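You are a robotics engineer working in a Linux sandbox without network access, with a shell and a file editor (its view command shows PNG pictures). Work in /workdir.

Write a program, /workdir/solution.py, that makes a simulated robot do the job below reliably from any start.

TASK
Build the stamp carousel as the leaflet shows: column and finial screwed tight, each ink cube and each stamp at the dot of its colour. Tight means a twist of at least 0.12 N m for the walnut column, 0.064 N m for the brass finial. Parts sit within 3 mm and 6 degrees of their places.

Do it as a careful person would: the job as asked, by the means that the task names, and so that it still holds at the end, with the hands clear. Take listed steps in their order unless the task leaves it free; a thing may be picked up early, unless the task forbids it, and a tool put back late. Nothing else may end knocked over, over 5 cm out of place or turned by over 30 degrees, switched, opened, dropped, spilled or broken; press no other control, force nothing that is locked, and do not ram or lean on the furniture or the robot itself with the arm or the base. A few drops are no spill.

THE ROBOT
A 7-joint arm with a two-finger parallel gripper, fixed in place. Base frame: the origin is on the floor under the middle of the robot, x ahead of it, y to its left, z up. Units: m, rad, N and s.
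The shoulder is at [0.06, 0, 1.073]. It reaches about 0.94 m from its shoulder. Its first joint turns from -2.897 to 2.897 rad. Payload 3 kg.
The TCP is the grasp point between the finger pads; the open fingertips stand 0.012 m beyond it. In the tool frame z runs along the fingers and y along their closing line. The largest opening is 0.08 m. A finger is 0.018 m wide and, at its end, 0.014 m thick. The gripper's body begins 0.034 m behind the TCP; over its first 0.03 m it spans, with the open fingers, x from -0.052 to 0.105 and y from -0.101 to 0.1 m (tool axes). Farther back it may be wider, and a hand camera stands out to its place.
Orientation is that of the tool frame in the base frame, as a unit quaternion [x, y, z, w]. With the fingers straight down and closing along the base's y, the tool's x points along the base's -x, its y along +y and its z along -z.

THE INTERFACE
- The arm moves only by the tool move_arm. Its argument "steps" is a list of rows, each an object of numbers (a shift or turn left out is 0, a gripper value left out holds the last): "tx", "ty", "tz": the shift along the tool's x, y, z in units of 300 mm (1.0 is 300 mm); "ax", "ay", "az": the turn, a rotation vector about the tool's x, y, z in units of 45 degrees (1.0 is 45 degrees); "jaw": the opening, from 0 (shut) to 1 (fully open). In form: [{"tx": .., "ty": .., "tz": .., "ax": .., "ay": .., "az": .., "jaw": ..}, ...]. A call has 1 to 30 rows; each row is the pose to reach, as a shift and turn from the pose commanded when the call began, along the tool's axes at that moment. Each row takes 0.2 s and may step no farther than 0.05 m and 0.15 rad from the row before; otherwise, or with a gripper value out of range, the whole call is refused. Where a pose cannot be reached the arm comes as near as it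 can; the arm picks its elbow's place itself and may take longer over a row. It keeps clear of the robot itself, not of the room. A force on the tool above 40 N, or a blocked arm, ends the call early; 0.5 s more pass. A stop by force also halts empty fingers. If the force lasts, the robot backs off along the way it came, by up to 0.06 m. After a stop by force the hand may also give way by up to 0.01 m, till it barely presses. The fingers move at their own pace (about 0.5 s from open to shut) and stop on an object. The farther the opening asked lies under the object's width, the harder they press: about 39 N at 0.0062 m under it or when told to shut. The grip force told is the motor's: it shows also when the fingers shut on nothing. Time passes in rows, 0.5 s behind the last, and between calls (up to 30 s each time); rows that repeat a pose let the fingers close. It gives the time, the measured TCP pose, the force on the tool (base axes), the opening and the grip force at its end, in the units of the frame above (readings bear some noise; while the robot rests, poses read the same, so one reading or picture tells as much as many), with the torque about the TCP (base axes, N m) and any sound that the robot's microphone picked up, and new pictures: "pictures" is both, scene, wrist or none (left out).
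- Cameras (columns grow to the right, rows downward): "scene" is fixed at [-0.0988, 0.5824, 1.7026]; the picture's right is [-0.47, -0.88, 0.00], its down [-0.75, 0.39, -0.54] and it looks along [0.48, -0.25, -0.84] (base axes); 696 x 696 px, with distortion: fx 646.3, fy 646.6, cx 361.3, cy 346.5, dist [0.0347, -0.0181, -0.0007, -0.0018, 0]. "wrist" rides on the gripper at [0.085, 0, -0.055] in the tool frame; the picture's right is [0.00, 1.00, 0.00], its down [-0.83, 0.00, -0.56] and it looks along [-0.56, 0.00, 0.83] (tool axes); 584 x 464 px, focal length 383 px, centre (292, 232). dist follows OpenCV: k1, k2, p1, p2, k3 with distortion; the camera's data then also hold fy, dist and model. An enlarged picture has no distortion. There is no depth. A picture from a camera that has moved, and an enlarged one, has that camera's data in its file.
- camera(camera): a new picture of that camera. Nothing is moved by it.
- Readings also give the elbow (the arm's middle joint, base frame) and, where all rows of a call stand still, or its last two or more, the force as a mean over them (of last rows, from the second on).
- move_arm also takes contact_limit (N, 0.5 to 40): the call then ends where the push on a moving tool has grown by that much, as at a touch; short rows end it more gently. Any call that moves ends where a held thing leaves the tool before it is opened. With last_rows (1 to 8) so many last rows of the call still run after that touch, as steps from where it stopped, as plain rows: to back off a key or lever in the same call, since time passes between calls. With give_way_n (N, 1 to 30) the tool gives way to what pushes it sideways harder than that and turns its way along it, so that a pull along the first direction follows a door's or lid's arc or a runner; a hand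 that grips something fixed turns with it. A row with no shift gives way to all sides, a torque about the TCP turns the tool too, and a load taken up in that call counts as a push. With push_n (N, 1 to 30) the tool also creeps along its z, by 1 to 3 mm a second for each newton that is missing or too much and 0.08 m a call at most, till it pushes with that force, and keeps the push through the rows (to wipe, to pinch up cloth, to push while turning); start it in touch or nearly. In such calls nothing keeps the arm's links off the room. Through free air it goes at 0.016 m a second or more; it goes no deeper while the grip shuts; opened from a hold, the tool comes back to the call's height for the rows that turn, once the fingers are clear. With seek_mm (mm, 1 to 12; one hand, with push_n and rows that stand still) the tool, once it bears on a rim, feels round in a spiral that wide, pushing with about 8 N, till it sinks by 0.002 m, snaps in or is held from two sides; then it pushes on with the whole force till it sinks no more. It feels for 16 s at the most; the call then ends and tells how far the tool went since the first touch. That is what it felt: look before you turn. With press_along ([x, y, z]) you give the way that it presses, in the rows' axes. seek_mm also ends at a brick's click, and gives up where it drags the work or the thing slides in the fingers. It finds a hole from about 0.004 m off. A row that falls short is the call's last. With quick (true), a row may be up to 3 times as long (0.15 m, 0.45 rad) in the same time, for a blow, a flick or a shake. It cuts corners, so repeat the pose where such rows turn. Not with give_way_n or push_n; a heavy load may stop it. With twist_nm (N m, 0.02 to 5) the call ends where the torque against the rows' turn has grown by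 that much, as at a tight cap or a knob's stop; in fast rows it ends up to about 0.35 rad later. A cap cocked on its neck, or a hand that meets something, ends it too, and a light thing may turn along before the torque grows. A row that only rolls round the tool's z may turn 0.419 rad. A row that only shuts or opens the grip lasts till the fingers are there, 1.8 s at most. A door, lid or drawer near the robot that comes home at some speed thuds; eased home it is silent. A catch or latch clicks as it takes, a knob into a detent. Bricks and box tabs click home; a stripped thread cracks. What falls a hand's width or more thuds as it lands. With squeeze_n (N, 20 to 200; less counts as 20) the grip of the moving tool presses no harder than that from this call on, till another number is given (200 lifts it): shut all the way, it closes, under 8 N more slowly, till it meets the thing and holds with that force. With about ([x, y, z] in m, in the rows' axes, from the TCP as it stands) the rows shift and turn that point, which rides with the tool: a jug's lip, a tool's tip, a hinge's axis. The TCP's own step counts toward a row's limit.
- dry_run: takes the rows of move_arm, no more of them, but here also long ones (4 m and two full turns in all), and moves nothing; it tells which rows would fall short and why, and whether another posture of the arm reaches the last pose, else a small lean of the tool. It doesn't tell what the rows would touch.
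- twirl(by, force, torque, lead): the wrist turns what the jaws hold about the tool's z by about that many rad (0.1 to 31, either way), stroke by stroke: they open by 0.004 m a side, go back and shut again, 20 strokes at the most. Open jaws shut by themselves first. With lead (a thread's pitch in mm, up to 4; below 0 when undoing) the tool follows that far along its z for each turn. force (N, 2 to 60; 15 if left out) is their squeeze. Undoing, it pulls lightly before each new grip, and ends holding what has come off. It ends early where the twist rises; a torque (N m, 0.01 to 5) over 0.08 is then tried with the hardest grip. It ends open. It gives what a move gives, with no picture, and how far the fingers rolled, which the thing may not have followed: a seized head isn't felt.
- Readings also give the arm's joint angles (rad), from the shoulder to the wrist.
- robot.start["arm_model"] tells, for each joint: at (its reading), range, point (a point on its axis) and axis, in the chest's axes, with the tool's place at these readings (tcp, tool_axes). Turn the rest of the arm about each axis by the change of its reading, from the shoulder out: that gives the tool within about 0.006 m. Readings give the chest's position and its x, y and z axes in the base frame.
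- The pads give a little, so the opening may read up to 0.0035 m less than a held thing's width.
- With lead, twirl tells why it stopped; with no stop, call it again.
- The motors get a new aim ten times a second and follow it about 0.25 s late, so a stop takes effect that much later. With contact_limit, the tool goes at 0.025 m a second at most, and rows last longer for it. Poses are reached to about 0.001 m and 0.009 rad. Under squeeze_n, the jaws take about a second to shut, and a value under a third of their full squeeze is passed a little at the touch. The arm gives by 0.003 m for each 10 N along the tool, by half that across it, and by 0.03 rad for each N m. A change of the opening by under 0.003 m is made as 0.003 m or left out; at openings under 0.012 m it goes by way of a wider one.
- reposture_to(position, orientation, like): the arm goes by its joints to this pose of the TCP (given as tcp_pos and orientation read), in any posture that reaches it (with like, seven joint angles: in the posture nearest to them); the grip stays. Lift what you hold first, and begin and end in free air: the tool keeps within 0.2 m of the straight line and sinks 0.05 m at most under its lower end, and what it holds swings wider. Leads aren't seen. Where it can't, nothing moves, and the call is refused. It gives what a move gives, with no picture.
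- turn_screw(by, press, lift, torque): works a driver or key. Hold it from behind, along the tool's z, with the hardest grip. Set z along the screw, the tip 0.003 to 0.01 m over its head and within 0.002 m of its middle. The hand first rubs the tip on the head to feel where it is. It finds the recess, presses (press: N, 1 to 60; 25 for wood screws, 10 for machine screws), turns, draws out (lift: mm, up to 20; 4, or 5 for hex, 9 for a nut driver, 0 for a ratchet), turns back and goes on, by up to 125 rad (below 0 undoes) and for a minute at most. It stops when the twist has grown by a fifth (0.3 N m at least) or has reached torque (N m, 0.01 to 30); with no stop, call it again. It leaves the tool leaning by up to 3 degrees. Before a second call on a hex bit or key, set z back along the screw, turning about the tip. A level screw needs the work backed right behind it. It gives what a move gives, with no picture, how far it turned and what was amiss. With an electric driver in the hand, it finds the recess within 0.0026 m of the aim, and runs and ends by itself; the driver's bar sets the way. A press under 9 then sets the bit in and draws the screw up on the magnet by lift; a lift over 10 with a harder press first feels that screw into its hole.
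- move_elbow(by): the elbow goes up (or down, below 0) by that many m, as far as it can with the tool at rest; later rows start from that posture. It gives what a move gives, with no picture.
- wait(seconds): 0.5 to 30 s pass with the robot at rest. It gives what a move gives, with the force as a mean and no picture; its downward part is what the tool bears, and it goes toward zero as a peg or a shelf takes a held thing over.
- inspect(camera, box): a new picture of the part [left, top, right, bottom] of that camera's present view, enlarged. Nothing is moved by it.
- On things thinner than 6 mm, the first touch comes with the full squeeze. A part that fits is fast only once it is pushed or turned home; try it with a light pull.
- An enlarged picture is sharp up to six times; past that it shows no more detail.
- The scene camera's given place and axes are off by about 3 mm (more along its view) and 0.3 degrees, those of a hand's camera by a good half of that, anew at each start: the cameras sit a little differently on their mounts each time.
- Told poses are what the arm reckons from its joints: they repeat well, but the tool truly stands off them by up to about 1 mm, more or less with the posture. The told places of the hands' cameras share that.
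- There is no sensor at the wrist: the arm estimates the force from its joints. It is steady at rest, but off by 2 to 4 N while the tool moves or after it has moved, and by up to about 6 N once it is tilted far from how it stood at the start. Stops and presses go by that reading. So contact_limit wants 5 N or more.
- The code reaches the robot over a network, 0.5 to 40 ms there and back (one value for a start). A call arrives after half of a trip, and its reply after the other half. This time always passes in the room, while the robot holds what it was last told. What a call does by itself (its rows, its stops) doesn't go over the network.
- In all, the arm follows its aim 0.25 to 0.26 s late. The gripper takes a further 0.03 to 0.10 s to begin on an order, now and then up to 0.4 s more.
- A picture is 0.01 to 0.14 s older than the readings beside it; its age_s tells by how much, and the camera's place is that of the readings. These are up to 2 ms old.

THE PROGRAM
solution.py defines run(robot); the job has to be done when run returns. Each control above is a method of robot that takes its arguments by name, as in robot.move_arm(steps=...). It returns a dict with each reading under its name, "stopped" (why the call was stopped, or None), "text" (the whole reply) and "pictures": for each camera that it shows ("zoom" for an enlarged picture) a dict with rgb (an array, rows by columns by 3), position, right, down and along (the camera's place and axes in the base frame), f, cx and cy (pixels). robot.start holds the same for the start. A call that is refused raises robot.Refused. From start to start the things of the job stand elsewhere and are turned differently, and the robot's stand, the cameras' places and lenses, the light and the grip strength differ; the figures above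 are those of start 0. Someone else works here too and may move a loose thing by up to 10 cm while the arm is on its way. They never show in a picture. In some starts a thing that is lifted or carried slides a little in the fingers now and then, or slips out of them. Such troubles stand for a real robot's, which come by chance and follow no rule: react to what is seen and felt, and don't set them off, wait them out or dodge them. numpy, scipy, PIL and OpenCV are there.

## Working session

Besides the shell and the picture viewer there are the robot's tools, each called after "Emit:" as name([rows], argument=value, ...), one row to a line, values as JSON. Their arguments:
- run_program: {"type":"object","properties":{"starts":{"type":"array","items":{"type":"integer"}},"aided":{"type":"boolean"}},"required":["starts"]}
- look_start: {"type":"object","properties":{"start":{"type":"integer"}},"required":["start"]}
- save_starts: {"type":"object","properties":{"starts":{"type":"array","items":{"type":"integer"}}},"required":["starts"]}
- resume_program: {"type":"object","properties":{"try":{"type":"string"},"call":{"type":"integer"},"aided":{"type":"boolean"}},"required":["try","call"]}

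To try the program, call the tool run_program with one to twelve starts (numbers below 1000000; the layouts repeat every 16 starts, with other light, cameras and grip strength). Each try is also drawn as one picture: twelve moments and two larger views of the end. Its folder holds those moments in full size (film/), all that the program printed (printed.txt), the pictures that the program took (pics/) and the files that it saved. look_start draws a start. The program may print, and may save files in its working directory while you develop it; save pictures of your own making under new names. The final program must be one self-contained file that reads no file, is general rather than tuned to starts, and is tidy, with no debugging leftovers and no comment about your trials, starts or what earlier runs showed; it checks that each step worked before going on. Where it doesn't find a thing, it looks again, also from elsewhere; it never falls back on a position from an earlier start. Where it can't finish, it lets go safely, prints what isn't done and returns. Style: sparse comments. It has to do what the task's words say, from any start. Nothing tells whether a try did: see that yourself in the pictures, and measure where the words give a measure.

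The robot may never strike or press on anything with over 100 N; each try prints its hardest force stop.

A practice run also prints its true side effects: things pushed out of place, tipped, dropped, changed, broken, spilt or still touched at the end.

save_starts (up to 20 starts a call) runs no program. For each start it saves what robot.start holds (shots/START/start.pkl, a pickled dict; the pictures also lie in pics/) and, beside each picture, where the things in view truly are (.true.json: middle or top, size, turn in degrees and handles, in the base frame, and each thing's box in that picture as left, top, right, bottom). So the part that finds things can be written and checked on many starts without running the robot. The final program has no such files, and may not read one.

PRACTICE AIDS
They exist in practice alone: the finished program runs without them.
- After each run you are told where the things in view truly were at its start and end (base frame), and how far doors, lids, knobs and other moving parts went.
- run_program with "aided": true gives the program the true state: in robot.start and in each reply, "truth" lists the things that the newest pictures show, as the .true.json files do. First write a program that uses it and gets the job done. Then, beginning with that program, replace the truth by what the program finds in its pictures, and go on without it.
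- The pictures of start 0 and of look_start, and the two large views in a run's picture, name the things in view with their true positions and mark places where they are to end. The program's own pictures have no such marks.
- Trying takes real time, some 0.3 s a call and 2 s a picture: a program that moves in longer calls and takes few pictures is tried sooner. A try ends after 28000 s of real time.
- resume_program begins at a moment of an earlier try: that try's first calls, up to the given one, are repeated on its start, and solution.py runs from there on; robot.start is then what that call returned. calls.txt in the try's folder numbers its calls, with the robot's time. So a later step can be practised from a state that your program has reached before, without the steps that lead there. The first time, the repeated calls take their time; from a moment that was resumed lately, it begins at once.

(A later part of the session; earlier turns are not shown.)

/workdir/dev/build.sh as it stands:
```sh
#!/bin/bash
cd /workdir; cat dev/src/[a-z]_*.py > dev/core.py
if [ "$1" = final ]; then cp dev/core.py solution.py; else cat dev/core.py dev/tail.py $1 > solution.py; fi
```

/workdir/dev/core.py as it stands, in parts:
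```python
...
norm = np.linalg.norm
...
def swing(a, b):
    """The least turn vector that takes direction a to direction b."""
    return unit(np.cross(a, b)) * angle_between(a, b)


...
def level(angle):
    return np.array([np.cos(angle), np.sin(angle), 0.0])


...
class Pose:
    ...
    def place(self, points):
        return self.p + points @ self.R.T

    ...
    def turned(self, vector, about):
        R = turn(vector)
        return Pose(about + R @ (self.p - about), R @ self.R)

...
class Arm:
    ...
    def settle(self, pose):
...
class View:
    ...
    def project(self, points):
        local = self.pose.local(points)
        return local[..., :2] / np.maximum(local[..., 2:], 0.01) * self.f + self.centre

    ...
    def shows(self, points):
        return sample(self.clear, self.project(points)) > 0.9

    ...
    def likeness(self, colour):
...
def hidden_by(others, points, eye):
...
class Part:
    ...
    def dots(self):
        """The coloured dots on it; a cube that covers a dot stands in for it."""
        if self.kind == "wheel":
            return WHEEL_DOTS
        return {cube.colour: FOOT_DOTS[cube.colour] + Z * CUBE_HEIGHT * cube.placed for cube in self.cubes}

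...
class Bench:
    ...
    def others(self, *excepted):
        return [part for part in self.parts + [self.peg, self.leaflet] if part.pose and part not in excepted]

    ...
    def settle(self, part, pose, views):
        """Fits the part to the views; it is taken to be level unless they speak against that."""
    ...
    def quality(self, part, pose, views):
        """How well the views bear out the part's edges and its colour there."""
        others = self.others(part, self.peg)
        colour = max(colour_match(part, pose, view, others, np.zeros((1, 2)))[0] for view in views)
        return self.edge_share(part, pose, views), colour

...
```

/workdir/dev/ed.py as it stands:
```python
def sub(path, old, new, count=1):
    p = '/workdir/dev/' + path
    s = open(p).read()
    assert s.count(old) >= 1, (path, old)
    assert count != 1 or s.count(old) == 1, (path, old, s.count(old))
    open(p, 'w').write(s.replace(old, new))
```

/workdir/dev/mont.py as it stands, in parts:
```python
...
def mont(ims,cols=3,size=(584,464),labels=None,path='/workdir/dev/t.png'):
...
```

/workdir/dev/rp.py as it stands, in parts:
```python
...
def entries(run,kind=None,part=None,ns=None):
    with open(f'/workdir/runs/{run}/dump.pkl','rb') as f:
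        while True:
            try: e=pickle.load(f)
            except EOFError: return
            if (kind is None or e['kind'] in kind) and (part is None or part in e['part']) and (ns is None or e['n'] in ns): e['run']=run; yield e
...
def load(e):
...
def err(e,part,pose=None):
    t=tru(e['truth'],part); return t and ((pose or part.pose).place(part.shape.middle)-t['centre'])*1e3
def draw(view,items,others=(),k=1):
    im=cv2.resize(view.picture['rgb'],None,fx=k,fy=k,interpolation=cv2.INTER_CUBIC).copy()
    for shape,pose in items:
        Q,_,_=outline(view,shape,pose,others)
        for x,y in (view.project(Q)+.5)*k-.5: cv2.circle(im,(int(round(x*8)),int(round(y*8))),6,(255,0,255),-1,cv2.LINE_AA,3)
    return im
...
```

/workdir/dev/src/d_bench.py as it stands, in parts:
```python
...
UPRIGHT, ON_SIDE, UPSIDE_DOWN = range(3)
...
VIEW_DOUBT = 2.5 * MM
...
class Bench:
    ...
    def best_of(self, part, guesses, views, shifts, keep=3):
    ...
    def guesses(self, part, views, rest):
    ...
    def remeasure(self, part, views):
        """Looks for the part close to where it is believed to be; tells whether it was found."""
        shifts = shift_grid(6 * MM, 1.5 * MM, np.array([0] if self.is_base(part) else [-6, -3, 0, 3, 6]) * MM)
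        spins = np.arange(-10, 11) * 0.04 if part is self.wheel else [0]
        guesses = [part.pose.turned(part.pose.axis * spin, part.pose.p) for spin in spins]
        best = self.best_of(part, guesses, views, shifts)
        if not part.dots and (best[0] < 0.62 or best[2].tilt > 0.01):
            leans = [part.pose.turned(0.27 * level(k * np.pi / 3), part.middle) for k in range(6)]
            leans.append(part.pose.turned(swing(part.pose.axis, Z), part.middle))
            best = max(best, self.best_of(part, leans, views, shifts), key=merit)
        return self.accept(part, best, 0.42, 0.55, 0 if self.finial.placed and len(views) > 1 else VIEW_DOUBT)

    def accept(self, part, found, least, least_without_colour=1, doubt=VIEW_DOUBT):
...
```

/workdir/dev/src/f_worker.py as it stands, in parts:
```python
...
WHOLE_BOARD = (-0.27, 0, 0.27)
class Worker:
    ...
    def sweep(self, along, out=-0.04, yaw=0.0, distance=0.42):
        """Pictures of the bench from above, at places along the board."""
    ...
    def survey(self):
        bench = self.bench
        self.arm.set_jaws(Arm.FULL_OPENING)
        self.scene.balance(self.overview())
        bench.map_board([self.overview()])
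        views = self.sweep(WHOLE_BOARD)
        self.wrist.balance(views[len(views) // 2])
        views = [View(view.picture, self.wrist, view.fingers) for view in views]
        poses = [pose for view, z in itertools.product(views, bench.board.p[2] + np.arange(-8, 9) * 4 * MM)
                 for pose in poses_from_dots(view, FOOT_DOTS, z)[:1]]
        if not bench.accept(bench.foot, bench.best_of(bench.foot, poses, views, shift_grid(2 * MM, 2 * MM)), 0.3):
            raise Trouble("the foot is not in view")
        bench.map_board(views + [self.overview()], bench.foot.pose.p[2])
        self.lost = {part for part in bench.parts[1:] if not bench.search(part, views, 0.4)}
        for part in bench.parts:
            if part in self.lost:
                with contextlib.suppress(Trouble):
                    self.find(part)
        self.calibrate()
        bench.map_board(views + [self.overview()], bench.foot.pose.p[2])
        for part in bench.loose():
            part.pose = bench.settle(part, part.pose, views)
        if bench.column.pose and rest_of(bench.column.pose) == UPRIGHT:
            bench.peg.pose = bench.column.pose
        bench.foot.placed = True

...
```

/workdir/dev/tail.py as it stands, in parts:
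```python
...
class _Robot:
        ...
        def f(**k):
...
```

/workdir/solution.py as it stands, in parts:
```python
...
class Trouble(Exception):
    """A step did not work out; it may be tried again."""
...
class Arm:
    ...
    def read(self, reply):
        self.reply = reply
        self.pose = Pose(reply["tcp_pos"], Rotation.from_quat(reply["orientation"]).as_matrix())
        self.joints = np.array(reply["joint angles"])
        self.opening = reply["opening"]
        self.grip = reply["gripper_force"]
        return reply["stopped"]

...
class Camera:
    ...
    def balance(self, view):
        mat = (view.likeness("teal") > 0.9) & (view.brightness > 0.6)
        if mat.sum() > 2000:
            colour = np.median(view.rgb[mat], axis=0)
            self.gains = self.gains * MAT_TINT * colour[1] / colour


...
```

```bash
cd /workdir/dev; python3 - <<'E'
from rp import *
e=next(entries('021_start45',('rem',),'wheel',[514])); B,p,V=load(e)
a=draw(V[0],[(p.shape,p.pose)],B.others(p,B.peg))
for c,pl in p.dots.items():
    q=V[0].project(p.pose.place(pl[None]))[0].astype(int); print(c,q,V[0].rgb[q[1],q[0]].round(),V[0].hue[q[1],q[0]].round(),V[0].saturation[q[1],q[0]].round(2),V[0].likeness(c)[q[1],q[0]], V[0].shows(p.pose.place(pl[None])),hidden_by(B.others(p,B.peg),p.pose.place(pl[None]),V[0].pose.p))
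pose=B.settle(p,p.pose,V); print(B.quality(p,pose,V))
e2=next(entries('021_start42',('rem',),'finial',[454])); B,p,V2=load(e2)
pose=B.settle(p,p.pose,V2); print(B.quality(p,pose,V2),np.degrees(pose.tilt),pose.p*1e3,p.pose.p*1e3)
mont([V[0].picture['rgb'],a]+[draw(v,[(p.shape,p.pose)],B.others(p,B.peg)) for v in V2],2,(584,464),path='t.jpg')
E
```

```text
Traceback (most recent call last):
  File "<stdin>", line 5, in <module>
IndexError: index 485 is out of bounds for axis 0 with size 464
```

View /workdir/dev/t.jpg

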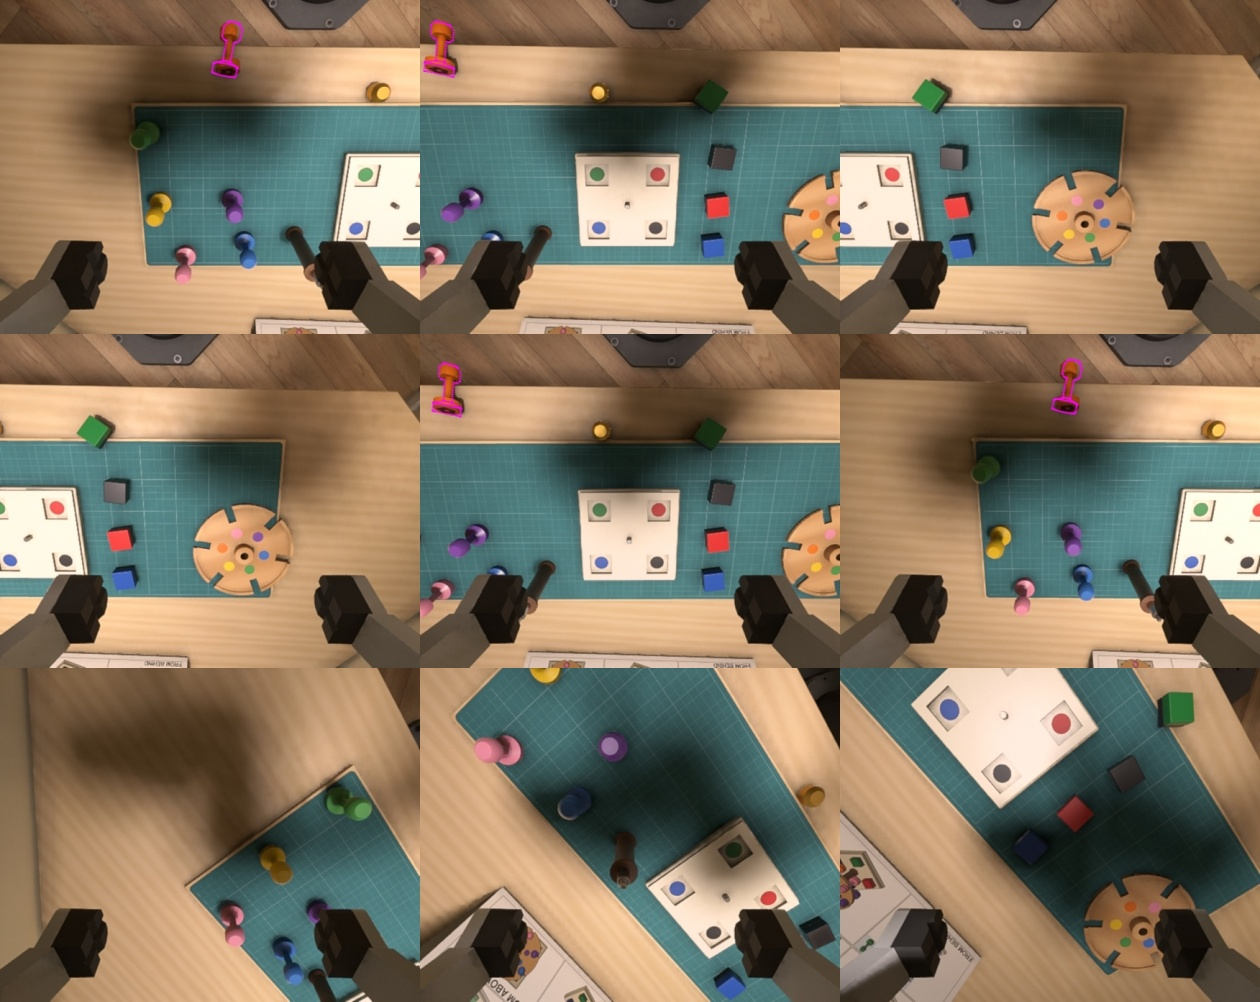

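```bash
cd /workdir/dev; python3 - <<'E'
from rp import *
e=next(entries('021_start45',('rem',),'wheel',[514])); B,p,V=load(e)
a=draw(V[0],[(p.shape,p.pose)],B.others(p,B.peg))
for c,pl in p.dots.items():
    q=V[0].project(p.pose.place(pl[None]))[0].astype(int)
    if q[1]<464: print(c,q,V[0].rgb[q[1],q[0]].round(),V[0].hue[q[1],q[0]].round(),V[0].saturation[q[1],q[0]].round(2),V[0].likeness(c)[q[1],q[0]], V[0].shows(p.pose.place(pl[None])),hidden_by(B.others(p,B.peg),p.pose.place(pl[None]),V[0].pose.p))
pose=B.settle(p,p.pose,V); print(B.quality(p,pose,V))
e2=next(entries('021_start42',('rem',),'finial',[454])); B,p,V2=load(e2)
pose=B.settle(p,p.pose,V2); print(B.quality(p,pose,V2),np.degrees(pose.tilt),pose.p*1e3,p.pose.p*1e3)
mont([V[0].picture['rgb'],a]+[draw(v,[(p.shape,p.pose)],B.others(p,B.peg)) for v in V2],2,(584,464),path='t.jpg')
E
```

```text
yellow [224 450] [229. 255. 156.] 76.0 0.39 0.0 [ True] [False]
orange [291 429] [181. 148. 101.] 35.0 0.44 0.0 [ True] [False]
pink [358 450] [229. 231. 255.] 235.0 0.1 0.0 [ True] [False]
(np.float64(0.6356702445844439), np.float64(0.11111111442248026))
(np.float64(0.6776992546203129), np.float64(0.5435787439346313)) 0.00011478096828786667 [275.8 546.1 883.1] [275.8 545.8 883.5]
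```

View /workdir/dev/t.jpg

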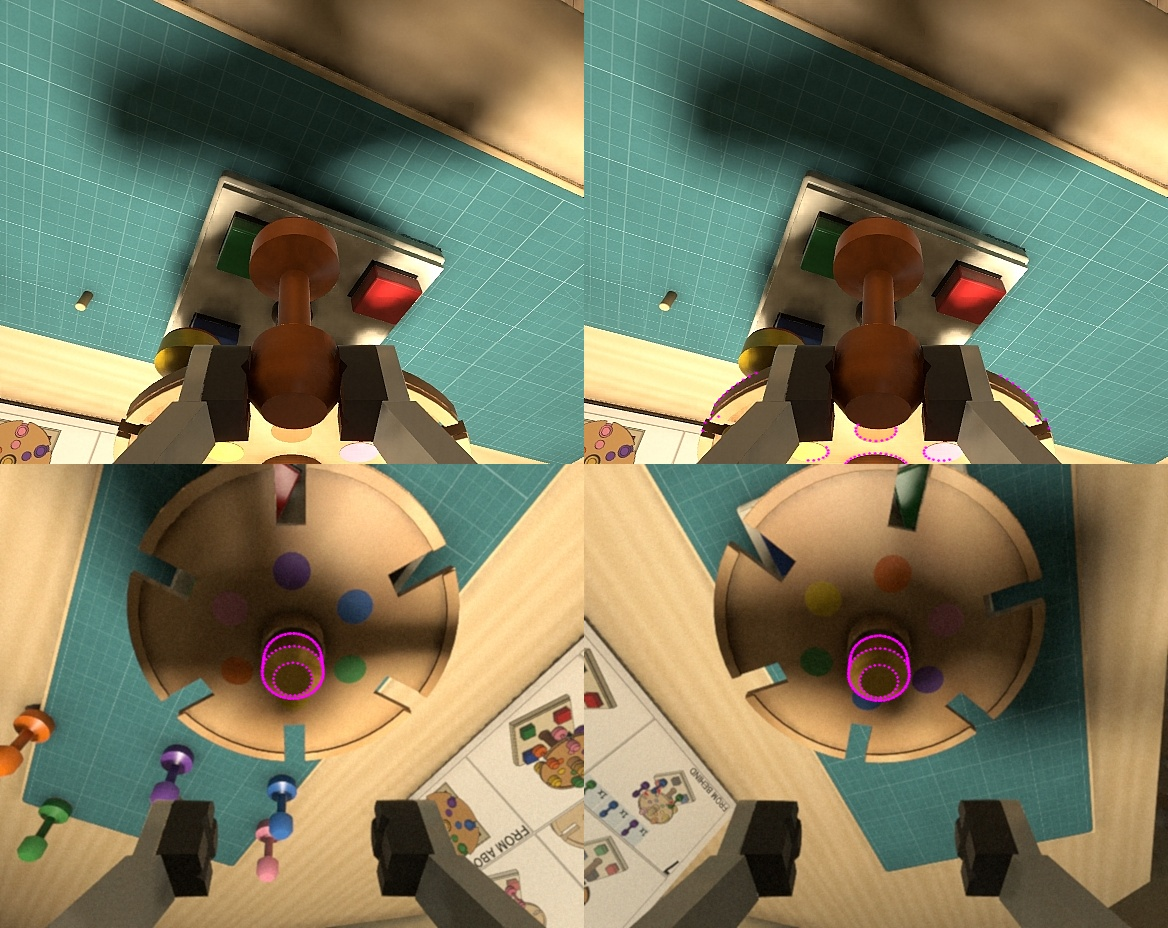

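```bash
cd /workdir/dev; cat > t_rem.py <<'E'
from rp import *
import pickle
out={}
for run in sys.argv[2:]:
  for i,e in enumerate(entries(run,('rem',))):
    B,p,V=load(e); last=[]; acc=B.accept; p0=p.pose
    B.accept=lambda part,found,*a:(last.append(found),acc(part,found,*a))[1]
    ok=B.remeasure(p,V); f=last[-1]
    er=None if f[2] is None else err(e,p,f[2])
    out[run,e['n'],p.name]=(ok,f[0],f[1],er,None if f[2] is None else (f[2].place(p.shape.middle)-p0.place(p.shape.middle))*1e3,None if f[2] is None else np.degrees(f[2].tilt),len(V))
pickle.dump(out,open(sys.argv[1],'wb'))
E
export OMP_NUM_THREADS=1
time (python3 t_rem.py a1.pk 019_start{2,7,8,11} 021_start{42,45} & python3 t_rem.py a2.pk 019_start{12,13} 020_start{33,34} 021_start{40,41}; wait)
python3 - <<'E'
from ed import sub
sub('src/d_bench.py', '''        best = self.best_of(part, guesses, views, shifts)
        if not part.dots and (best[0] < 0.62 or best[2].tilt > 0.01):
            leans = [part.pose.turned(0.27 * level(k * np.pi / 3), part.middle) for k in range(6)]
            leans.append(part.pose.turned(swing(part.pose.axis, Z), part.middle))
            best = max(best, self.best_of(part, leans, views, shifts), key=merit)
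        return self.accept(part, best, 0.42, 0.55, 0 if self.finial.placed and len(views) > 1 else VIEW_DOUBT)
''', '''        best = max(self.best_of(part, [part.pose], views, np.zeros((1, 3))),
                   self.best_of(part, guesses, views, shifts), key=merit)
        if part.dots and best[1] < 0.3:
            best = max(best, self.best_of(part, self.guesses(part, views, UPRIGHT), views, shifts), key=merit)
        elif not part.dots and (best[0] < 0.62 or best[2].tilt > 0.01):
            leans = [part.pose.turned(0.27 * level(k * np.pi / 3), part.middle) for k in range(6)]
            leans.append(part.pose.turned(swing(part.pose.axis, Z), part.middle))
            best = max(best, self.best_of(part, leans, views, shifts), key=merit)
        doubt = 0 if self.finial.placed and len(views) > 1 else VIEW_DOUBT
        return self.accept(part, best, 0.42, 0.48 if part.dots else 0.55, doubt)
''')
E
./build.sh
```

```text
real	3m56.660s
user	7m13.302s
sys	0m5.370s
```

```bash
cd /workdir/dev; export OMP_NUM_THREADS=1
time (python3 t_rem.py b1.pk 019_start{2,7,8,11} 021_start{42,45} & python3 t_rem.py b2.pk 019_start{12,13} 020_start{33,34} 021_start{40,41}; wait)
cat > cmp.py <<'E'
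import pickle,numpy as np
np.set_printoptions(precision=1,suppress=True)
L=lambda t:{**pickle.load(open(t+'1.pk','rb')),**pickle.load(open(t+'2.pk','rb'))}
A,B=L('a'),L('b'); print(len(A))
for k in A:
    a,b=A[k],B[k]
    if a[0]!=b[0] or (a[0] and np.linalg.norm(a[4]-b[4])>2.0):
        print(*k,'|',*['%s e%.2f c%.2f %s t%.0f v%d |'%(x[0],x[1],x[2],('err%s'%x[3] if x[3] is not None else 'd%s'%x[4]),x[5] or 0,x[6]) for x in (a,b)])
for X in A,B:
    E=np.array([x[3] for k,x in X.items() if x[0] and x[3] is not None]); print(np.sqrt((E**2).mean(0)).round(2),np.percentile(np.linalg.norm(E,axis=1),[50,90,99]))
E
python3 cmp.py | sed 's/  */ /g'
```

```text
825
019_start2 401 blue stamp | True e0.66 c0.66 err[-0.4 -1.4 1.4] t0 v3 | True e0.69 c0.65 err[-1.4 2.6 -3.9] t0 v3 |
019_start11 119 blue stamp | True e0.70 c0.78 err[-2.2 3.4 -4.9] t0 v3 | True e0.70 c0.85 err[-1.9 1.7 -2.7] t0 v3 |
021_start42 454 brass finial | True e0.44 c0.63 d[2.8 1.7 2.2] t24 v2 | True e0.68 c0.54 d[-0. 0.3 -0.4] t0 v2 |
021_start45 514 wheel | False e0.17 c0.00 d[10.4 -7. -0. ] t0 v1 | True e0.64 c0.11 d[-0.5 1. 0. ] t0 v1 |
021_start45 540 blue stamp | True e0.77 c0.76 d[ 0.3 -2.5 3.9] t0 v3 | True e0.76 c0.93 d[-0.1 -0.9 1.6] t0 v3 |
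019_start12 110 blue stamp | True e0.62 c0.83 err[ 0.6 -0.6 1.2] t0 v3 | True e0.64 c0.83 err[ 0.3 0.7 -0.6] t0 v3 |
019_start12 191 blue stamp | True e0.62 c0.79 err[ 1.1 -0.8 1.6] t0 v3 | True e0.63 c0.83 err[ 0.8 0.6 -0.3] t0 v3 |
019_start12 191 black cube | True e0.50 c0.92 err[ 0.1 3.2 -5.3] t0 v3 | True e0.55 c0.88 err[ 0.5 0.6 -1.1] t0 v3 |
019_start13 83 yellow stamp | True e0.58 c0.67 err[-0.9 -1. 6.5] t0 v3 | True e0.58 c0.68 err[0.3 0.6 1.1] t0 v3 |
[0.8 0.6 1.1] [1.1 2. 5.7]
[0.8 0.6 1.1] [1. 1.9 3.5]
real	4m32.829s
user	8m29.323s
sys	0m4.767s
```

```bash
cd /workdir/dev; python3 - <<'E'
from ed import sub
sub('src/f_worker.py', '''        views = self.sweep(WHOLE_BOARD)
        self.wrist.balance(''', '''        views = self.sweep(WHOLE_BOARD)
        if not views:
            raise Trouble("the board is out of reach")
        self.wrist.balance(''')
E
./build.sh; python3 -c "import ast;ast.parse(open('/workdir/solution.py').read())"; cd ..; W=150 G='wheel|TROUBLE|FIND' dev/lg 021_start40 330 470; ls runs/021_start41 | grep FAIL
```

```text
 333 559.1 see wheel e0.73 c0.99 [-112.9 605.5 760.1] t0.0 y149.9
 333 559.1 take wheel 13 [0. 0.] aside 0 lean 0
 343 572.9 TROUBLE the wheel slipped out of the fingers
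 356 587.7 see wheel e0.73 c0.89 [-112.3 605.5 759.5] t0.0 y150.1
 365 602.2 see wheel e0.73 c0.98 [-112.6 605.5 760.2] t0.0 y149.9
 365 602.2 take wheel 13 [0. 0.] aside 0 lean 0
 378 620.6 load wheel e0.70 d [0.1 0.2 3.1] rot [-0. 0. -2.3] p [-0.1 0.2 23.4] 
 392 645.9 see wheel e0.72 c1.00 [239.2 580.6 873. ] t0.0 y89.8
 392 645.9 home? True wheel [-0.6 0.6 0.5]
 417 674.7 see wheel e0.71 c0.98 [238.8 581. 872.5] t0.1 y89.8
v0052_REMFAIL_black_cube.jpg
v0053_SEARCHFAIL_black_cube.jpg
```

Emit:
run_program(starts=[1000,2001,3002,4003,5004,6005,7006,8007,9008,10009,11010,12011], aided=false)

```text
start 1000: the program ran to its end; ended at 1335 s after 746 calls; force stops 0; side effects: none; picture: runs/022_start1000/film.png
truly, at the start (base frame, m): carousel foot middle [0.24, 0.581, 0.764], turned 0.0 degrees; red ink cube middle [0.105, 0.586, 0.759], turned 8.0 degrees; green ink cube middle [0.039, 0.42, 0.755], turned 59.0 degrees; blue ink cube middle [0.105, 0.656, 0.759], turned 8.0 degrees; black ink cube middle [0.105, 0.511, 0.759], turned -6.0 degrees; notched wheel middle [-0.112, 0.606, 0.759], turned 60.0 degrees; pink flower stamp middle [0.55, 0.646, 0.781], turned 0.0 degrees; orange flower stamp middle [0.455, 0.491, 0.781], turned 0.0 degrees; yellow flower stamp middle [0.518, 0.59, 0.781], turned -107.0 degrees; green flower stamp middle [0.527, 0.45, 0.781], turned -33.0 degrees; blue flower stamp middle [0.487, 0.678, 0.781], turned -30.0 degrees; purple flower stamp middle [0.448, 0.595, 0.781], turned -143.0 degrees; walnut column middle [0.375, 0.641, 0.811], turned 0.0 degrees; brass finial middle [0.397, 0.537, 0.759], turned -62.0 degrees; teal craft board middle [0.24, 0.571, 0.751], turned 0.0 degrees
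truly, at the end (base frame, m): carousel foot middle [0.24, 0.581, 0.764], turned 0.0 degrees; red ink cube middle [0.197, 0.536, 0.771], turned 0.0 degrees; green ink cube middle [0.285, 0.537, 0.771], turned 90.0 degrees; blue ink cube middle [0.284, 0.625, 0.771], turned -89.0 degrees; black ink cube middle [0.196, 0.625, 0.771], turned 0.0 degrees; notched wheel middle [0.24, 0.581, 0.872], turned -1.0 degrees; pink flower stamp middle [0.238, 0.521, 0.853], turned -8.0 degrees; orange flower stamp middle [0.292, 0.55, 0.853], turned 62.0 degrees; yellow flower stamp middle [0.293, 0.611, 0.853], turned 14.0 degrees; green flower stamp middle [0.241, 0.641, 0.853], turned 125.0 degrees; blue flower stamp middle [0.189, 0.611, 0.853], turned -146.0 degrees; purple flower stamp middle [0.188, 0.552, 0.853], turned 142.0 degrees; walnut column middle [0.24, 0.581, 0.829], turned 51.0 degrees; brass finial middle [0.24, 0.581, 0.893], turned -83.0 degrees; teal craft board middle [0.241, 0.571, 0.751], turned 0.0 degrees
The carousel is built.

start 2001: the program ran to its end; ended at 1478 s after 848 calls; force stops 0; side effects: none; picture: runs/022_start2001/film.png
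truly, at the start (base frame, m): carousel foot middle [0.482, 0.342, 0.764], turned -44.0 degrees; red ink cube middle [0.389, 0.44, 0.759], turned -36.0 degrees; green ink cube middle [0.295, 0.311, 0.757], turned -170.0 degrees; blue ink cube middle [0.437, 0.49, 0.759], turned -36.0 degrees; black ink cube middle [0.336, 0.386, 0.759], turned -50.0 degrees; notched wheel middle [0.271, 0.592, 0.759], turned -25.0 degrees; pink flower stamp middle [0.769, 0.195, 0.781], turned -53.0 degrees; orange flower stamp middle [0.507, 0.017, 0.747], turned -100.0 degrees; yellow flower stamp middle [0.73, 0.103, 0.781], turned -165.0 degrees; green flower stamp middle [0.664, 0.018, 0.781], turned -2.0 degrees; blue flower stamp middle [0.684, 0.242, 0.781], turned -44.0 degrees; purple flower stamp middle [0.649, 0.175, 0.781], turned -23.0 degrees; walnut column middle [0.62, 0.291, 0.811], turned -44.0 degrees; brass finial middle [0.399, 0.201, 0.75], turned -88.0 degrees; teal craft board middle [0.475, 0.335, 0.751], turned -44.0 degrees
truly, at the end (base frame, m): carousel foot middle [0.48, 0.342, 0.764], turned -45.0 degrees; red ink cube middle [0.418, 0.341, 0.771], turned -44.0 degrees; green ink cube middle [0.481, 0.28, 0.771], turned -135.0 degrees; blue ink cube middle [0.542, 0.343, 0.771], turned -135.0 degrees; black ink cube middle [0.48, 0.404, 0.771], turned -134.0 degrees; notched wheel middle [0.481, 0.343, 0.872], turned -54.0 degrees; pink flower stamp middle [0.434, 0.308, 0.853], turned -71.0 degrees; orange flower stamp middle [0.488, 0.285, 0.853], turned 44.0 degrees; yellow flower stamp middle [0.536, 0.32, 0.853], turned -54.0 degrees; green flower stamp middle [0.529, 0.378, 0.853], turned 160.0 degrees; blue flower stamp middle [0.474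, 0.401, 0.853], turned -150.0 degrees; purple flower stamp middle [0.426, 0.367, 0.853], turned -110.0 degrees; walnut column middle [0.48, 0.342, 0.829], turned -16.0 degrees; brass finial middle [0.48, 0.342, 0.893], turned -10.0 degrees; teal craft board middle [0.475, 0.335, 0.751], turned -44.0 degrees
Mishap: the walnut column slipped out of the fingers
Mishap: the wheel slipped out of the fingers
The carousel is built.

start 3002: the program ran to its end; ended at 1439 s after 840 calls; force stops 0; side effects: none; picture: runs/022_start3002/film.png
truly, at the start (base frame, m): carousel foot middle [0.276, 0.546, 0.764], turned 0.0 degrees; red ink cube middle [0.141, 0.551, 0.759], turned 8.0 degrees; green ink cube middle [0.155, 0.383, 0.755], turned 120.0 degrees; blue ink cube middle [0.141, 0.621, 0.759], turned 8.0 degrees; black ink cube middle [0.127, 0.462, 0.759], turned 30.0 degrees; notched wheel middle [-0.073, 0.542, 0.759], turned -56.0 degrees; pink flower stamp middle [0.553, 0.67, 0.781], turned -167.0 degrees; orange flower stamp middle [0.52, 0.403, 0.781], turned -80.0 degrees; yellow flower stamp middle [0.569, 0.552, 0.781], turned 45.0 degrees; green flower stamp middle [0.639, 0.443, 0.781], turned 154.0 degrees; blue flower stamp middle [0.482, 0.648, 0.781], turned 98.0 degrees; purple flower stamp middle [0.496, 0.536, 0.781], turned 0.0 degrees; walnut column middle [0.411, 0.606, 0.811], turned 0.0 degrees; brass finial middle [0.404, 0.448, 0.759], turned -168.0 degrees; teal craft board middle [0.276, 0.536, 0.751], turned 0.0 degrees
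truly, at the end (base frame, m): carousel foot middle [0.275, 0.545, 0.764], turned 0.0 degrees; red ink cube middle [0.231, 0.501, 0.771], turned 0.0 degrees; green ink cube middle [0.319, 0.501, 0.771], turned 90.0 degrees; blue ink cube middle [0.319, 0.588, 0.771], turned -90.0 degrees; black ink cube middle [0.231, 0.589, 0.771], turned 0.0 degrees; notched wheel middle [0.275, 0.545, 0.872], turned -8.0 degrees; pink flower stamp middle [0.266, 0.485, 0.853], turned 170.0 degrees; orange flower stamp middle [0.323, 0.51, 0.853], turned -24.0 degrees; yellow flower stamp middle [0.333, 0.568, 0.853], turned 158.0 degrees; green flower stamp middle [0.283, 0.604, 0.853], turned -19.0 degrees; blue flower stamp middle [0.226, 0.582, 0.853], turned -25.0 degrees; purple flower stamp middle [0.219, 0.523, 0.853], turned -69.0 degrees; walnut column middle [0.275, 0.545, 0.829], turned 47.0 degrees; brass finial middle [0.275, 0.545, 0.893], turned -120.0 degrees; teal craft board middle [0.276, 0.536, 0.751], turned 0.0 degrees
The carousel is built.

start 4003: the program ran to its end; ended at 1411 s after 821 calls; force stops 0; side effects: none; picture: runs/022_start4003/film.png
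truly, at the start (base frame, m): carousel foot middle [0.134, 0.617, 0.764], turned 0.0 degrees; red ink cube middle [-0.001, 0.622, 0.759], turned 8.0 degrees; green ink cube middle [-0.067, 0.46, 0.756], turned -155.0 degrees; blue ink cube middle [-0.001, 0.692, 0.759], turned 8.0 degrees; black ink cube middle [-0.002, 0.515, 0.759], turned 82.0 degrees; notched wheel middle [-0.208, 0.632, 0.759], turned 68.0 degrees; pink flower stamp middle [0.433, 0.675, 0.781], turned 79.0 degrees; orange flower stamp middle [0.349, 0.474, 0.781], turned 111.0 degrees; yellow flower stamp middle [0.449, 0.602, 0.781], turned 0.0 degrees; green flower stamp middle [0.576, 0.486, 0.754], turned 89.0 degrees; blue flower stamp middle [0.335, 0.706, 0.781], turned -121.0 degrees; purple flower stamp middle [0.354, 0.607, 0.781], turned 0.0 degrees; walnut column middle [0.269, 0.677, 0.811], turned 0.0 degrees; brass finial middle [0.234, 0.511, 0.759], turned -90.0 degrees; teal craft board middle [0.134, 0.607, 0.751], turned 0.0 degrees
truly, at the end (base frame, m): carousel foot middle [0.135, 0.617, 0.764], turned 0.0 degrees; red ink cube middle [0.091, 0.573, 0.771], turned -1.0 degrees; green ink cube middle [0.179, 0.572, 0.771], turned 180.0 degrees; blue ink cube middle [0.179, 0.66, 0.771], turned -90.0 degrees; black ink cube middle [0.091, 0.661, 0.771], turned -1.0 degrees; notched wheel middle [0.136, 0.617, 0.872], turned -11.0 degrees; pink flower stamp middle [0.125, 0.56, 0.853], turned 55.0 degrees; orange flower stamp middle [0.182, 0.578, 0.853], turned 147.0 degrees; yellow flower stamp middle [0.193, 0.636, 0.853], turned 87.0 degrees; green flower stamp middle [0.146, 0.676, 0.853], turned 166.0 degrees; blue flower stamp middle [0.092, 0.656, 0.853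], turned 133.0 degrees; purple flower stamp middle [0.079, 0.599, 0.853], turned -88.0 degrees; walnut column middle [0.135, 0.617, 0.829], turned 50.0 degrees; brass finial middle [0.135, 0.617, 0.893], turned -40.0 degrees; teal craft board middle [0.134, 0.607, 0.751], turned 0.0 degrees
Mishap: the blue cube slipped out of the fingers
The carousel is built.

start 5004: the program ran to its end; ended at 2635 s after 1833 calls; force stops 0; side effects: none; picture: runs/022_start5004/film.png
truly, at the start (base frame, m): carousel foot middle [0.24, 0.581, 0.764], turned 0.0 degrees; red ink cube middle [0.105, 0.586, 0.759], turned 8.0 degrees; green ink cube middle [0.112, 0.427, 0.757], turned -35.0 degrees; blue ink cube middle [0.105, 0.656, 0.759], turned 8.0 degrees; black ink cube middle [0.088, 0.518, 0.759], turned -73.0 degrees; notched wheel middle [-0.109, 0.601, 0.759], turned -37.0 degrees; pink flower stamp middle [0.523, 0.69, 0.781], turned -105.0 degrees; orange flower stamp middle [0.455, 0.491, 0.781], turned 0.0 degrees; yellow flower stamp middle [0.527, 0.59, 0.781], turned -143.0 degrees; green flower stamp middle [0.543, 0.52, 0.781], turned -75.0 degrees; blue flower stamp middle [0.455, 0.651, 0.781], turned 0.0 degrees; purple flower stamp middle [0.46, 0.571, 0.781], turned 0.0 degrees; walnut column middle [0.375, 0.641, 0.811], turned 0.0 degrees; brass finial middle [0.381, 0.504, 0.759], turned -72.0 degrees
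truly, at the end (base frame, m): carousel foot middle [0.241, 0.581, 0.764], turned 0.0 degrees; red ink cube middle [0.196, 0.537, 0.771], turned 0.0 degrees; green ink cube middle [0.284, 0.536, 0.771], turned 0.0 degrees; blue ink cube middle [0.284, 0.624, 0.771], turned -90.0 degrees; black ink cube middle [0.197, 0.625, 0.771], turned -90.0 degrees; notched wheel middle [0.241, 0.581, 0.872], turned -2.0 degrees; pink flower stamp middle [0.24, 0.522, 0.853], turned -126.0 degrees; orange flower stamp middle [0.292, 0.55, 0.853], turned 54.0 degrees; yellow flower stamp middle [0.295, 0.609, 0.853], turned -21.0 degrees; green flower stamp middle [0.243, 0.642, 0.853], turned -127.0 degrees; blue flower stamp middle [0.191, 0.612, 0.853], turned -117.0 degrees; purple flower stamp middle [0.421, 0.534, 0.781], turned 91.0 degrees; walnut column middle [0.241, 0.581, 0.829], turned 52.0 degrees; brass finial middle [0.241, 0.581, 0.893], turned -127.0 degrees; teal craft board middle [0.24, 0.571, 0.751], turned 0.0 degrees
Mishap: stopped in row 1: the arm was blocked (arm near the robot's body); the commanded pose is now the measured one
Mishap: stopped in row 1: the arm was blocked (arm near the robot's body); the commanded pose is now the measured one
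Mishap: the fingers did not close on the red cube
Mishap: the brass finial slipped out of the fingers
Mishap: the fingers did not close on the brass finial
Mishap: the brass finial does not go in
Mishap: the pink stamp is not in its place
Mishap: it found no way there; nothing moved
Mishap: the pink stamp is nowhere to be seen
Mishap: the pink stamp is nowhere to be seen
Mishap: the pink stamp is nowhere to be seen
Mishap: the pink stamp is nowhere to be seen
Mishap: the hand cannot get to the place of the purple stamp
Mishap: the hand cannot get to the place of the purple stamp
Mishap: the hand cannot get to the place of the purple stamp
Mishap: the hand cannot get to the place of the purple stamp
Mishap: the hand cannot get to the place of the purple stamp
Mishap: the hand cannot get to the place of the purple stamp
Mishap: the green stamp is not in its place
Not in place: pink stamp, purple stamp

start 6005: the program ran to its end; ended at 1431 s after 835 calls; force stops 0; side effects: none; picture: runs/022_start6005/film.png
truly, at the start (base frame, m): carousel foot middle [0.311, 0.581, 0.764], turned 0.0 degrees; red ink cube middle [0.176, 0.586, 0.759], turned 8.0 degrees; green ink cube middle [0.132, 0.429, 0.757], turned -173.0 degrees; blue ink cube middle [0.164, 0.702, 0.759], turned 179.0 degrees; black ink cube middle [0.148, 0.527, 0.759], turned 149.0 degrees; notched wheel middle [-0.046, 0.548, 0.759], turned -35.0 degrees; pink flower stamp middle [0.621, 0.646, 0.781], turned 0.0 degrees; orange flower stamp middle [0.538, 0.456, 0.781], turned -172.0 degrees; yellow flower stamp middle [0.652, 0.585, 0.781], turned 64.0 degrees; green flower stamp middle [0.619, 0.461, 0.781], turned -73.0 degrees; blue flower stamp middle [0.554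, 0.687, 0.781], turned -8.0 degrees; purple flower stamp middle [0.556, 0.561, 0.781], turned -56.0 degrees; walnut column middle [0.446, 0.641, 0.811], turned 0.0 degrees; brass finial middle [0.477, 0.535, 0.759], turned -87.0 degrees
truly, at the end (base frame, m): carousel foot middle [0.311, 0.581, 0.764], turned 0.0 degrees; red ink cube middle [0.267, 0.537, 0.771], turned 1.0 degrees; green ink cube middle [0.355, 0.538, 0.771], turned 180.0 degrees; blue ink cube middle [0.355, 0.625, 0.771], turned 90.0 degrees; black ink cube middle [0.268, 0.625, 0.771], turned -180.0 degrees; notched wheel middle [0.311, 0.581, 0.872], turned -4.0 degrees; pink flower stamp middle [0.306, 0.523, 0.853], turned 41.0 degrees; orange flower stamp middle [0.361, 0.548, 0.853], turned -115.0 degrees; yellow flower stamp middle [0.365, 0.608, 0.853], turned 173.0 degrees; green flower stamp middle [0.316, 0.642, 0.853], turned 79.0 degrees; blue flower stamp middle [0.261, 0.615, 0.853], turned -127.0 degrees; purple flower stamp middle [0.257, 0.556, 0.853], turned -120.0 degrees; walnut column middle [0.311, 0.581, 0.829], turned 45.0 degrees; brass finial middle [0.311, 0.581, 0.893], turned -84.0 degrees; teal craft board middle [0.311, 0.571, 0.751], turned 0.0 degrees
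The carousel is built.

start 7006: the program ran to its end; ended at 1417 s after 795 calls; force stops 0; side effects: none; picture: runs/022_start7006/film.png
truly, at the start (base frame, m): carousel foot middle [0.134, 0.475, 0.764], turned 0.0 degrees; red ink cube middle [-0.001, 0.48, 0.759], turned 8.0 degrees; blue ink cube middle [-0.001, 0.55, 0.759], turned 8.0 degrees; black ink cube middle [0.023, 0.335, 0.759], turned 47.0 degrees; notched wheel middle [-0.178, 0.508, 0.759], turned -105.0 degrees; pink flower stamp middle [0.438, 0.586, 0.781], turned -158.0 degrees; orange flower stamp middle [0.349, 0.385, 0.781], turned 0.0 degrees; yellow flower stamp middle [0.449, 0.46, 0.781], turned 0.0 degrees; green flower stamp middle [0.423, 0.378, 0.781], turned 144.0 degrees; blue flower stamp middle [0.349, 0.545, 0.781], turned 0.0 degrees; purple flower stamp middle [0.354, 0.465, 0.781], turned 0.0 degrees; walnut column middle [0.269, 0.535, 0.811], turned 0.0 degrees; brass finial middle [0.251, 0.291, 0.75], turned -124.0 degrees
truly, at the end (base frame, m): carousel foot middle [0.134, 0.475, 0.764], turned 0.0 degrees; red ink cube middle [0.09, 0.431, 0.771], turned 1.0 degrees; green ink cube middle [0.178, 0.431, 0.771], turned 90.0 degrees; blue ink cube middle [0.178, 0.519, 0.771], turned -91.0 degrees; black ink cube middle [0.09, 0.519, 0.771], turned 0.0 degrees; notched wheel middle [0.134, 0.475, 0.872], turned -5.0 degrees; pink flower stamp middle [0.128, 0.417, 0.853], turned -175.0 degrees; orange flower stamp middle [0.183, 0.442, 0.853], turned 57.0 degrees; yellow flower stamp middle [0.188, 0.501, 0.853], turned 117.0 degrees; green flower stamp middle [0.14, 0.535, 0.853], turned -41.0 degrees; blue flower stamp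 middle [0.085, 0.509, 0.853], turned -120.0 degrees; purple flower stamp middle [0.079, 0.45, 0.853], turned -79.0 degrees; walnut column middle [0.134, 0.475, 0.829], turned 60.0 degrees; brass finial middle [0.134, 0.475, 0.893], turned -131.0 degrees; teal craft board middle [0.134, 0.465, 0.751], turned 0.0 degrees
Mishap: the wheel slipped out of the fingers
The carousel is built.

start 8007: the program ran to its end; ended at 1367 s after 791 calls; force stops 0; side effects: none; picture: runs/022_start8007/film.png
truly, at the start (base frame, m): carousel foot middle [0.134, 0.617, 0.764], turned 0.0 degrees; red ink cube middle [-0.033, 0.537, 0.759], turned -51.0 degrees; green ink cube middle [-0.115, 0.456, 0.756], turned -129.0 degrees; blue ink cube middle [-0.001, 0.692, 0.759], turned 8.0 degrees; black ink cube middle [-0.004, 0.472, 0.759], turned -86.0 degrees; notched wheel middle [-0.18, 0.587, 0.759], turned -144.0 degrees; pink flower stamp middle [0.442, 0.704, 0.781], turned -30.0 degrees; orange flower stamp middle [0.366, 0.508, 0.781], turned 38.0 degrees; yellow flower stamp middle [0.47, 0.584, 0.781], turned 172.0 degrees; green flower stamp middle [0.467, 0.503, 0.781], turned 36.0 degrees; blue flower stamp middle [0.371, 0.71, 0.781], turned -6.0 degrees; purple flower stamp middle [0.373, 0.588, 0.781], turned 26.0 degrees; walnut column middle [0.269, 0.677, 0.811], turned 0.0 degrees; brass finial middle [0.231, 0.484, 0.759], turned -173.0 degrees; teal craft board middle [0.134, 0.607, 0.751], turned 0.0 degrees
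truly, at the end (base frame, m): carousel foot middle [0.134, 0.616, 0.764], turned 0.0 degrees; red ink cube middle [0.09, 0.572, 0.771], turned -90.0 degrees; green ink cube middle [0.177, 0.572, 0.771], turned 90.0 degrees; blue ink cube middle [0.178, 0.66, 0.771], turned -90.0 degrees; black ink cube middle [0.09, 0.66, 0.771], turned 180.0 degrees; notched wheel middle [0.134, 0.616, 0.872], turned -42.0 degrees; pink flower stamp middle [0.094, 0.571, 0.853], turned -87.0 degrees; orange flower stamp middle [0.154, 0.56, 0.853], turned 39.0 degrees; yellow flower stamp middle [0.194, 0.604, 0.853], turned -130.0 degrees; green flower stamp middle [0.175, 0.66, 0.853], turned 172.0 degrees; blue flower stamp middle [0.117, 0.674, 0.853], turned 155.0 degrees; purple flower stamp middle [0.076, 0.629, 0.853], turned -71.0 degrees; walnut column middle [0.134, 0.616, 0.829], turned 47.0 degrees; brass finial middle [0.134, 0.616, 0.893], turned -130.0 degrees; teal craft board middle [0.134, 0.607, 0.751], turned 0.0 degrees
Mishap: the hand cannot get at the green cube
The carousel is built.

start 9008: the program ran to its end; ended at 1327 s after 764 calls; force stops 0; side effects: none; picture: runs/022_start9008/film.png
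truly, at the start (base frame, m): carousel foot middle [0.454, 0.251, 0.764], turned -87.0 degrees; red ink cube middle [0.389, 0.44, 0.759], turned -37.0 degrees; green ink cube middle [0.214, 0.396, 0.758], turned -93.0 degrees; blue ink cube middle [0.438, 0.49, 0.759], turned -37.0 degrees; black ink cube middle [0.3, 0.351, 0.759], turned -75.0 degrees; notched wheel middle [0.225, 0.582, 0.759], turned 100.0 degrees; pink flower stamp middle [0.776, 0.215, 0.781], turned 172.0 degrees; orange flower stamp middle [0.576, 0.09, 0.781], turned 68.0 degrees; yellow flower stamp middle [0.71, 0.105, 0.781], turned -45.0 degrees; green flower stamp middle [0.649, 0.03, 0.781], turned 90.0 degrees; blue flower stamp middle [0.713, 0.244, 0.781], turned 27.0 degrees; purple flower stamp middle [0.677, 0.166, 0.781], turned 57.0 degrees; walnut column middle [0.619, 0.288, 0.811], turned -45.0 degrees; brass finial middle [0.584, 0.2, 0.759], turned -97.0 degrees; teal craft board middle [0.474, 0.334, 0.751], turned -45.0 degrees
truly, at the end (base frame, m): carousel foot middle [0.454, 0.251, 0.764], turned -87.0 degrees; green ink cube middle [0.412, 0.204, 0.771], turned -87.0 degrees; blue ink cube middle [0.5, 0.21, 0.771], turned 3.0 degrees; black ink cube middle [0.495, 0.297, 0.771], turned -177.0 degrees; notched wheel middle [0.454, 0.251, 0.872], turned -93.0 degrees; pink flower stamp middle [0.394, 0.255, 0.853], turned 108.0 degrees; orange flower stamp middle [0.422, 0.201, 0.853], turned 66.0 degrees; yellow flower stamp middle [0.481, 0.198, 0.853], turned 14.0 degrees; green flower stamp middle [0.514, 0.249, 0.853], turned -139.0 degrees; blue flower stamp middle [0.487, 0.301, 0.853], turned -177.0 degrees; purple flower stamp middle [0.428, 0.304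, 0.853], turned -69.0 degrees; walnut column middle [0.454, 0.251, 0.829], turned -4.0 degrees; brass finial middle [0.454, 0.251, 0.893], turned -118.0 degrees; teal craft board middle [0.474, 0.334, 0.751], turned -45.0 degrees
The carousel is built.

start 10009: the program ran to its end; ended at 1262 s after 701 calls; force stops 0; side effects: none; picture: runs/022_start10009/film.png
truly, at the start (base frame, m): carousel foot middle [0.17, 0.511, 0.764], turned 0.0 degrees; red ink cube middle [0.035, 0.516, 0.759], turned 8.0 degrees; green ink cube middle [-0.011, 0.389, 0.759], turned 113.0 degrees; blue ink cube middle [0.022, 0.63, 0.759], turned 54.0 degrees; black ink cube middle [0.011, 0.458, 0.759], turned 166.0 degrees; notched wheel middle [-0.162, 0.473, 0.759], turned 56.0 degrees; pink flower stamp middle [0.48, 0.576, 0.781], turned 0.0 degrees; orange flower stamp middle [0.368, 0.384, 0.781], turned 38.0 degrees; yellow flower stamp middle [0.503, 0.484, 0.781], turned -174.0 degrees; green flower stamp middle [0.437, 0.375, 0.781], turned 126.0 degrees; blue flower stamp middle [0.385, 0.581, 0.781], turned 0.0 degrees; purple flower stamp middle [0.39, 0.501, 0.781], turned 0.0 degrees; walnut column middle [0.305, 0.571, 0.811], turned 0.0 degrees; brass finial middle [0.305, 0.451, 0.759], turned 0.0 degrees; teal craft board middle [0.17, 0.501, 0.751], turned 0.0 degrees
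truly, at the end (base frame, m): carousel foot middle [0.17, 0.511, 0.764], turned 0.0 degrees; red ink cube middle [0.126, 0.466, 0.771], turned 0.0 degrees; green ink cube middle [0.214, 0.466, 0.771], turned 90.0 degrees; blue ink cube middle [0.214, 0.555, 0.771], turned -90.0 degrees; black ink cube middle [0.126, 0.554, 0.771], turned 179.0 degrees; notched wheel middle [0.17, 0.511, 0.872], turned -9.0 degrees; pink flower stamp middle [0.161, 0.451, 0.853], turned -8.0 degrees; orange flower stamp middle [0.217, 0.474, 0.853], turned 88.0 degrees; yellow flower stamp middle [0.226, 0.534, 0.853], turned -62.0 degrees; green flower stamp middle [0.18, 0.571, 0.853], turned -64.0 degrees; blue flower stamp middle [0.122, 0.548, 0.853], turned -122.0 degrees; purple flower stamp middle [0.114, 0.489, 0.853], turned -81.0 degrees; walnut column middle [0.17, 0.511, 0.829], turned 57.0 degrees; brass finial middle [0.17, 0.511, 0.893], turned -1.0 degrees; teal craft board middle [0.17, 0.501, 0.751], turned 0.0 degrees
The carousel is built.

start 11010: the program ran to its end; ended at 1217 s after 688 calls; force stops 0; side effects: none; picture: runs/022_start11010/film.png
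truly, at the start (base frame, m): carousel foot middle [0.276, 0.546, 0.764], turned 0.0 degrees; red ink cube middle [0.141, 0.551, 0.759], turned 8.0 degrees; green ink cube middle [0.133, 0.407, 0.759], turned -38.0 degrees; blue ink cube middle [0.141, 0.621, 0.759], turned 8.0 degrees; black ink cube middle [0.141, 0.476, 0.759], turned -6.0 degrees; notched wheel middle [-0.087, 0.59, 0.759], turned -90.0 degrees; pink flower stamp middle [0.586, 0.611, 0.781], turned 0.0 degrees; orange flower stamp middle [0.508, 0.436, 0.781], turned -21.0 degrees; yellow flower stamp middle [0.591, 0.531, 0.781], turned 0.0 degrees; green flower stamp middle [0.636, 0.455, 0.781], turned 155.0 degrees; blue flower stamp middle [0.491, 0.636, 0.781], turned -89.0 degrees; purple flower stamp middle [0.521, 0.562, 0.781], turned 136.0 degrees; walnut column middle [0.411, 0.606, 0.811], turned 0.0 degrees; brass finial middle [0.412, 0.424, 0.759], turned 97.0 degrees; teal craft board middle [0.276, 0.536, 0.751], turned 0.0 degrees
truly, at the end (base frame, m): carousel foot middle [0.276, 0.546, 0.764], turned 0.0 degrees; red ink cube middle [0.233, 0.502, 0.771], turned -1.0 degrees; green ink cube middle [0.32, 0.502, 0.771], turned -90.0 degrees; blue ink cube middle [0.32, 0.59, 0.771], turned -90.0 degrees; black ink cube middle [0.233, 0.589, 0.771], turned 0.0 degrees; notched wheel middle [0.276, 0.546, 0.872], turned -14.0 degrees; pink flower stamp middle [0.26, 0.487, 0.853], turned 1.0 degrees; orange flower stamp middle [0.318, 0.504, 0.853], turned 30.0 degrees; yellow flower stamp middle [0.333, 0.563, 0.853], turned 108.0 degrees; green flower stamp middle [0.29, 0.604, 0.853], turned -23.0 degrees; blue flower stamp middle [0.232, 0.587, 0.853], turned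 143.0 degrees; purple flower stamp middle [0.219, 0.53, 0.853], turned 74.0 degrees; walnut column middle [0.276, 0.546, 0.829], turned 47.0 degrees; brass finial middle [0.276, 0.546, 0.893], turned 117.0 degrees; teal craft board middle [0.276, 0.536, 0.751], turned 0.0 degrees
The carousel is built.

start 12011: the program ran to its end; ended at 1441 s after 832 calls; force stops 0; side effects: none; picture: runs/022_start12011/film.png
truly, at the start (base frame, m): carousel foot middle [0.311, 0.581, 0.764], turned 0.0 degrees; red ink cube middle [0.16, 0.53, 0.759], turned -180.0 degrees; green ink cube middle [0.077, 0.496, 0.759], turned 150.0 degrees; blue ink cube middle [0.176, 0.656, 0.759], turned 8.0 degrees; black ink cube middle [0.192, 0.472, 0.759], turned -55.0 degrees; notched wheel middle [-0.021, 0.614, 0.759], turned 174.0 degrees; pink flower stamp middle [0.624, 0.656, 0.781], turned 54.0 degrees; orange flower stamp middle [0.526, 0.491, 0.781], turned 0.0 degrees; yellow flower stamp middle [0.595, 0.559, 0.781], turned 107.0 degrees; green flower stamp middle [0.576, 0.462, 0.781], turned 44.0 degrees; blue flower stamp middle [0.537, 0.664, 0.781], turned 87.0 degrees; purple flower stamp middle [0.509, 0.563, 0.781], turned -176.0 degrees; walnut column middle [0.446, 0.641, 0.811], turned 0.0 degrees; brass finial middle [0.414, 0.488, 0.759], turned -87.0 degrees; teal craft board middle [0.311, 0.571, 0.751], turned 0.0 degrees
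truly, at the end (base frame, m): carousel foot middle [0.311, 0.581, 0.764], turned 0.0 degrees; red ink cube middle [0.267, 0.537, 0.771], turned -179.0 degrees; green ink cube middle [0.355, 0.537, 0.771], turned 90.0 degrees; blue ink cube middle [0.354, 0.626, 0.771], turned -90.0 degrees; black ink cube middle [0.266, 0.625, 0.771], turned -90.0 degrees; notched wheel middle [0.311, 0.581, 0.872], turned -4.0 degrees; pink flower stamp middle [0.307, 0.522, 0.853], turned 79.0 degrees; orange flower stamp middle [0.361, 0.548, 0.853], turned 57.0 degrees; yellow flower stamp middle [0.366, 0.607, 0.853], turned -138.0 degrees; green flower stamp middle [0.316, 0.641, 0.853], turned -170.0 degrees; blue flower stamp middle [0.262, 0.615, 0.853], turned 13.0 degrees; purple flower stamp middle [0.258, 0.555, 0.853], turned 125.0 degrees; walnut column middle [0.311, 0.581, 0.829], turned 45.0 degrees; brass finial middle [0.311, 0.581, 0.893], turned -83.0 degrees; teal craft board middle [0.311, 0.571, 0.751], turned 0.0 degrees
Mishap: the hand cannot get at the red cube
Mishap: the wheel slipped out of the fingers
The carousel is built.
```

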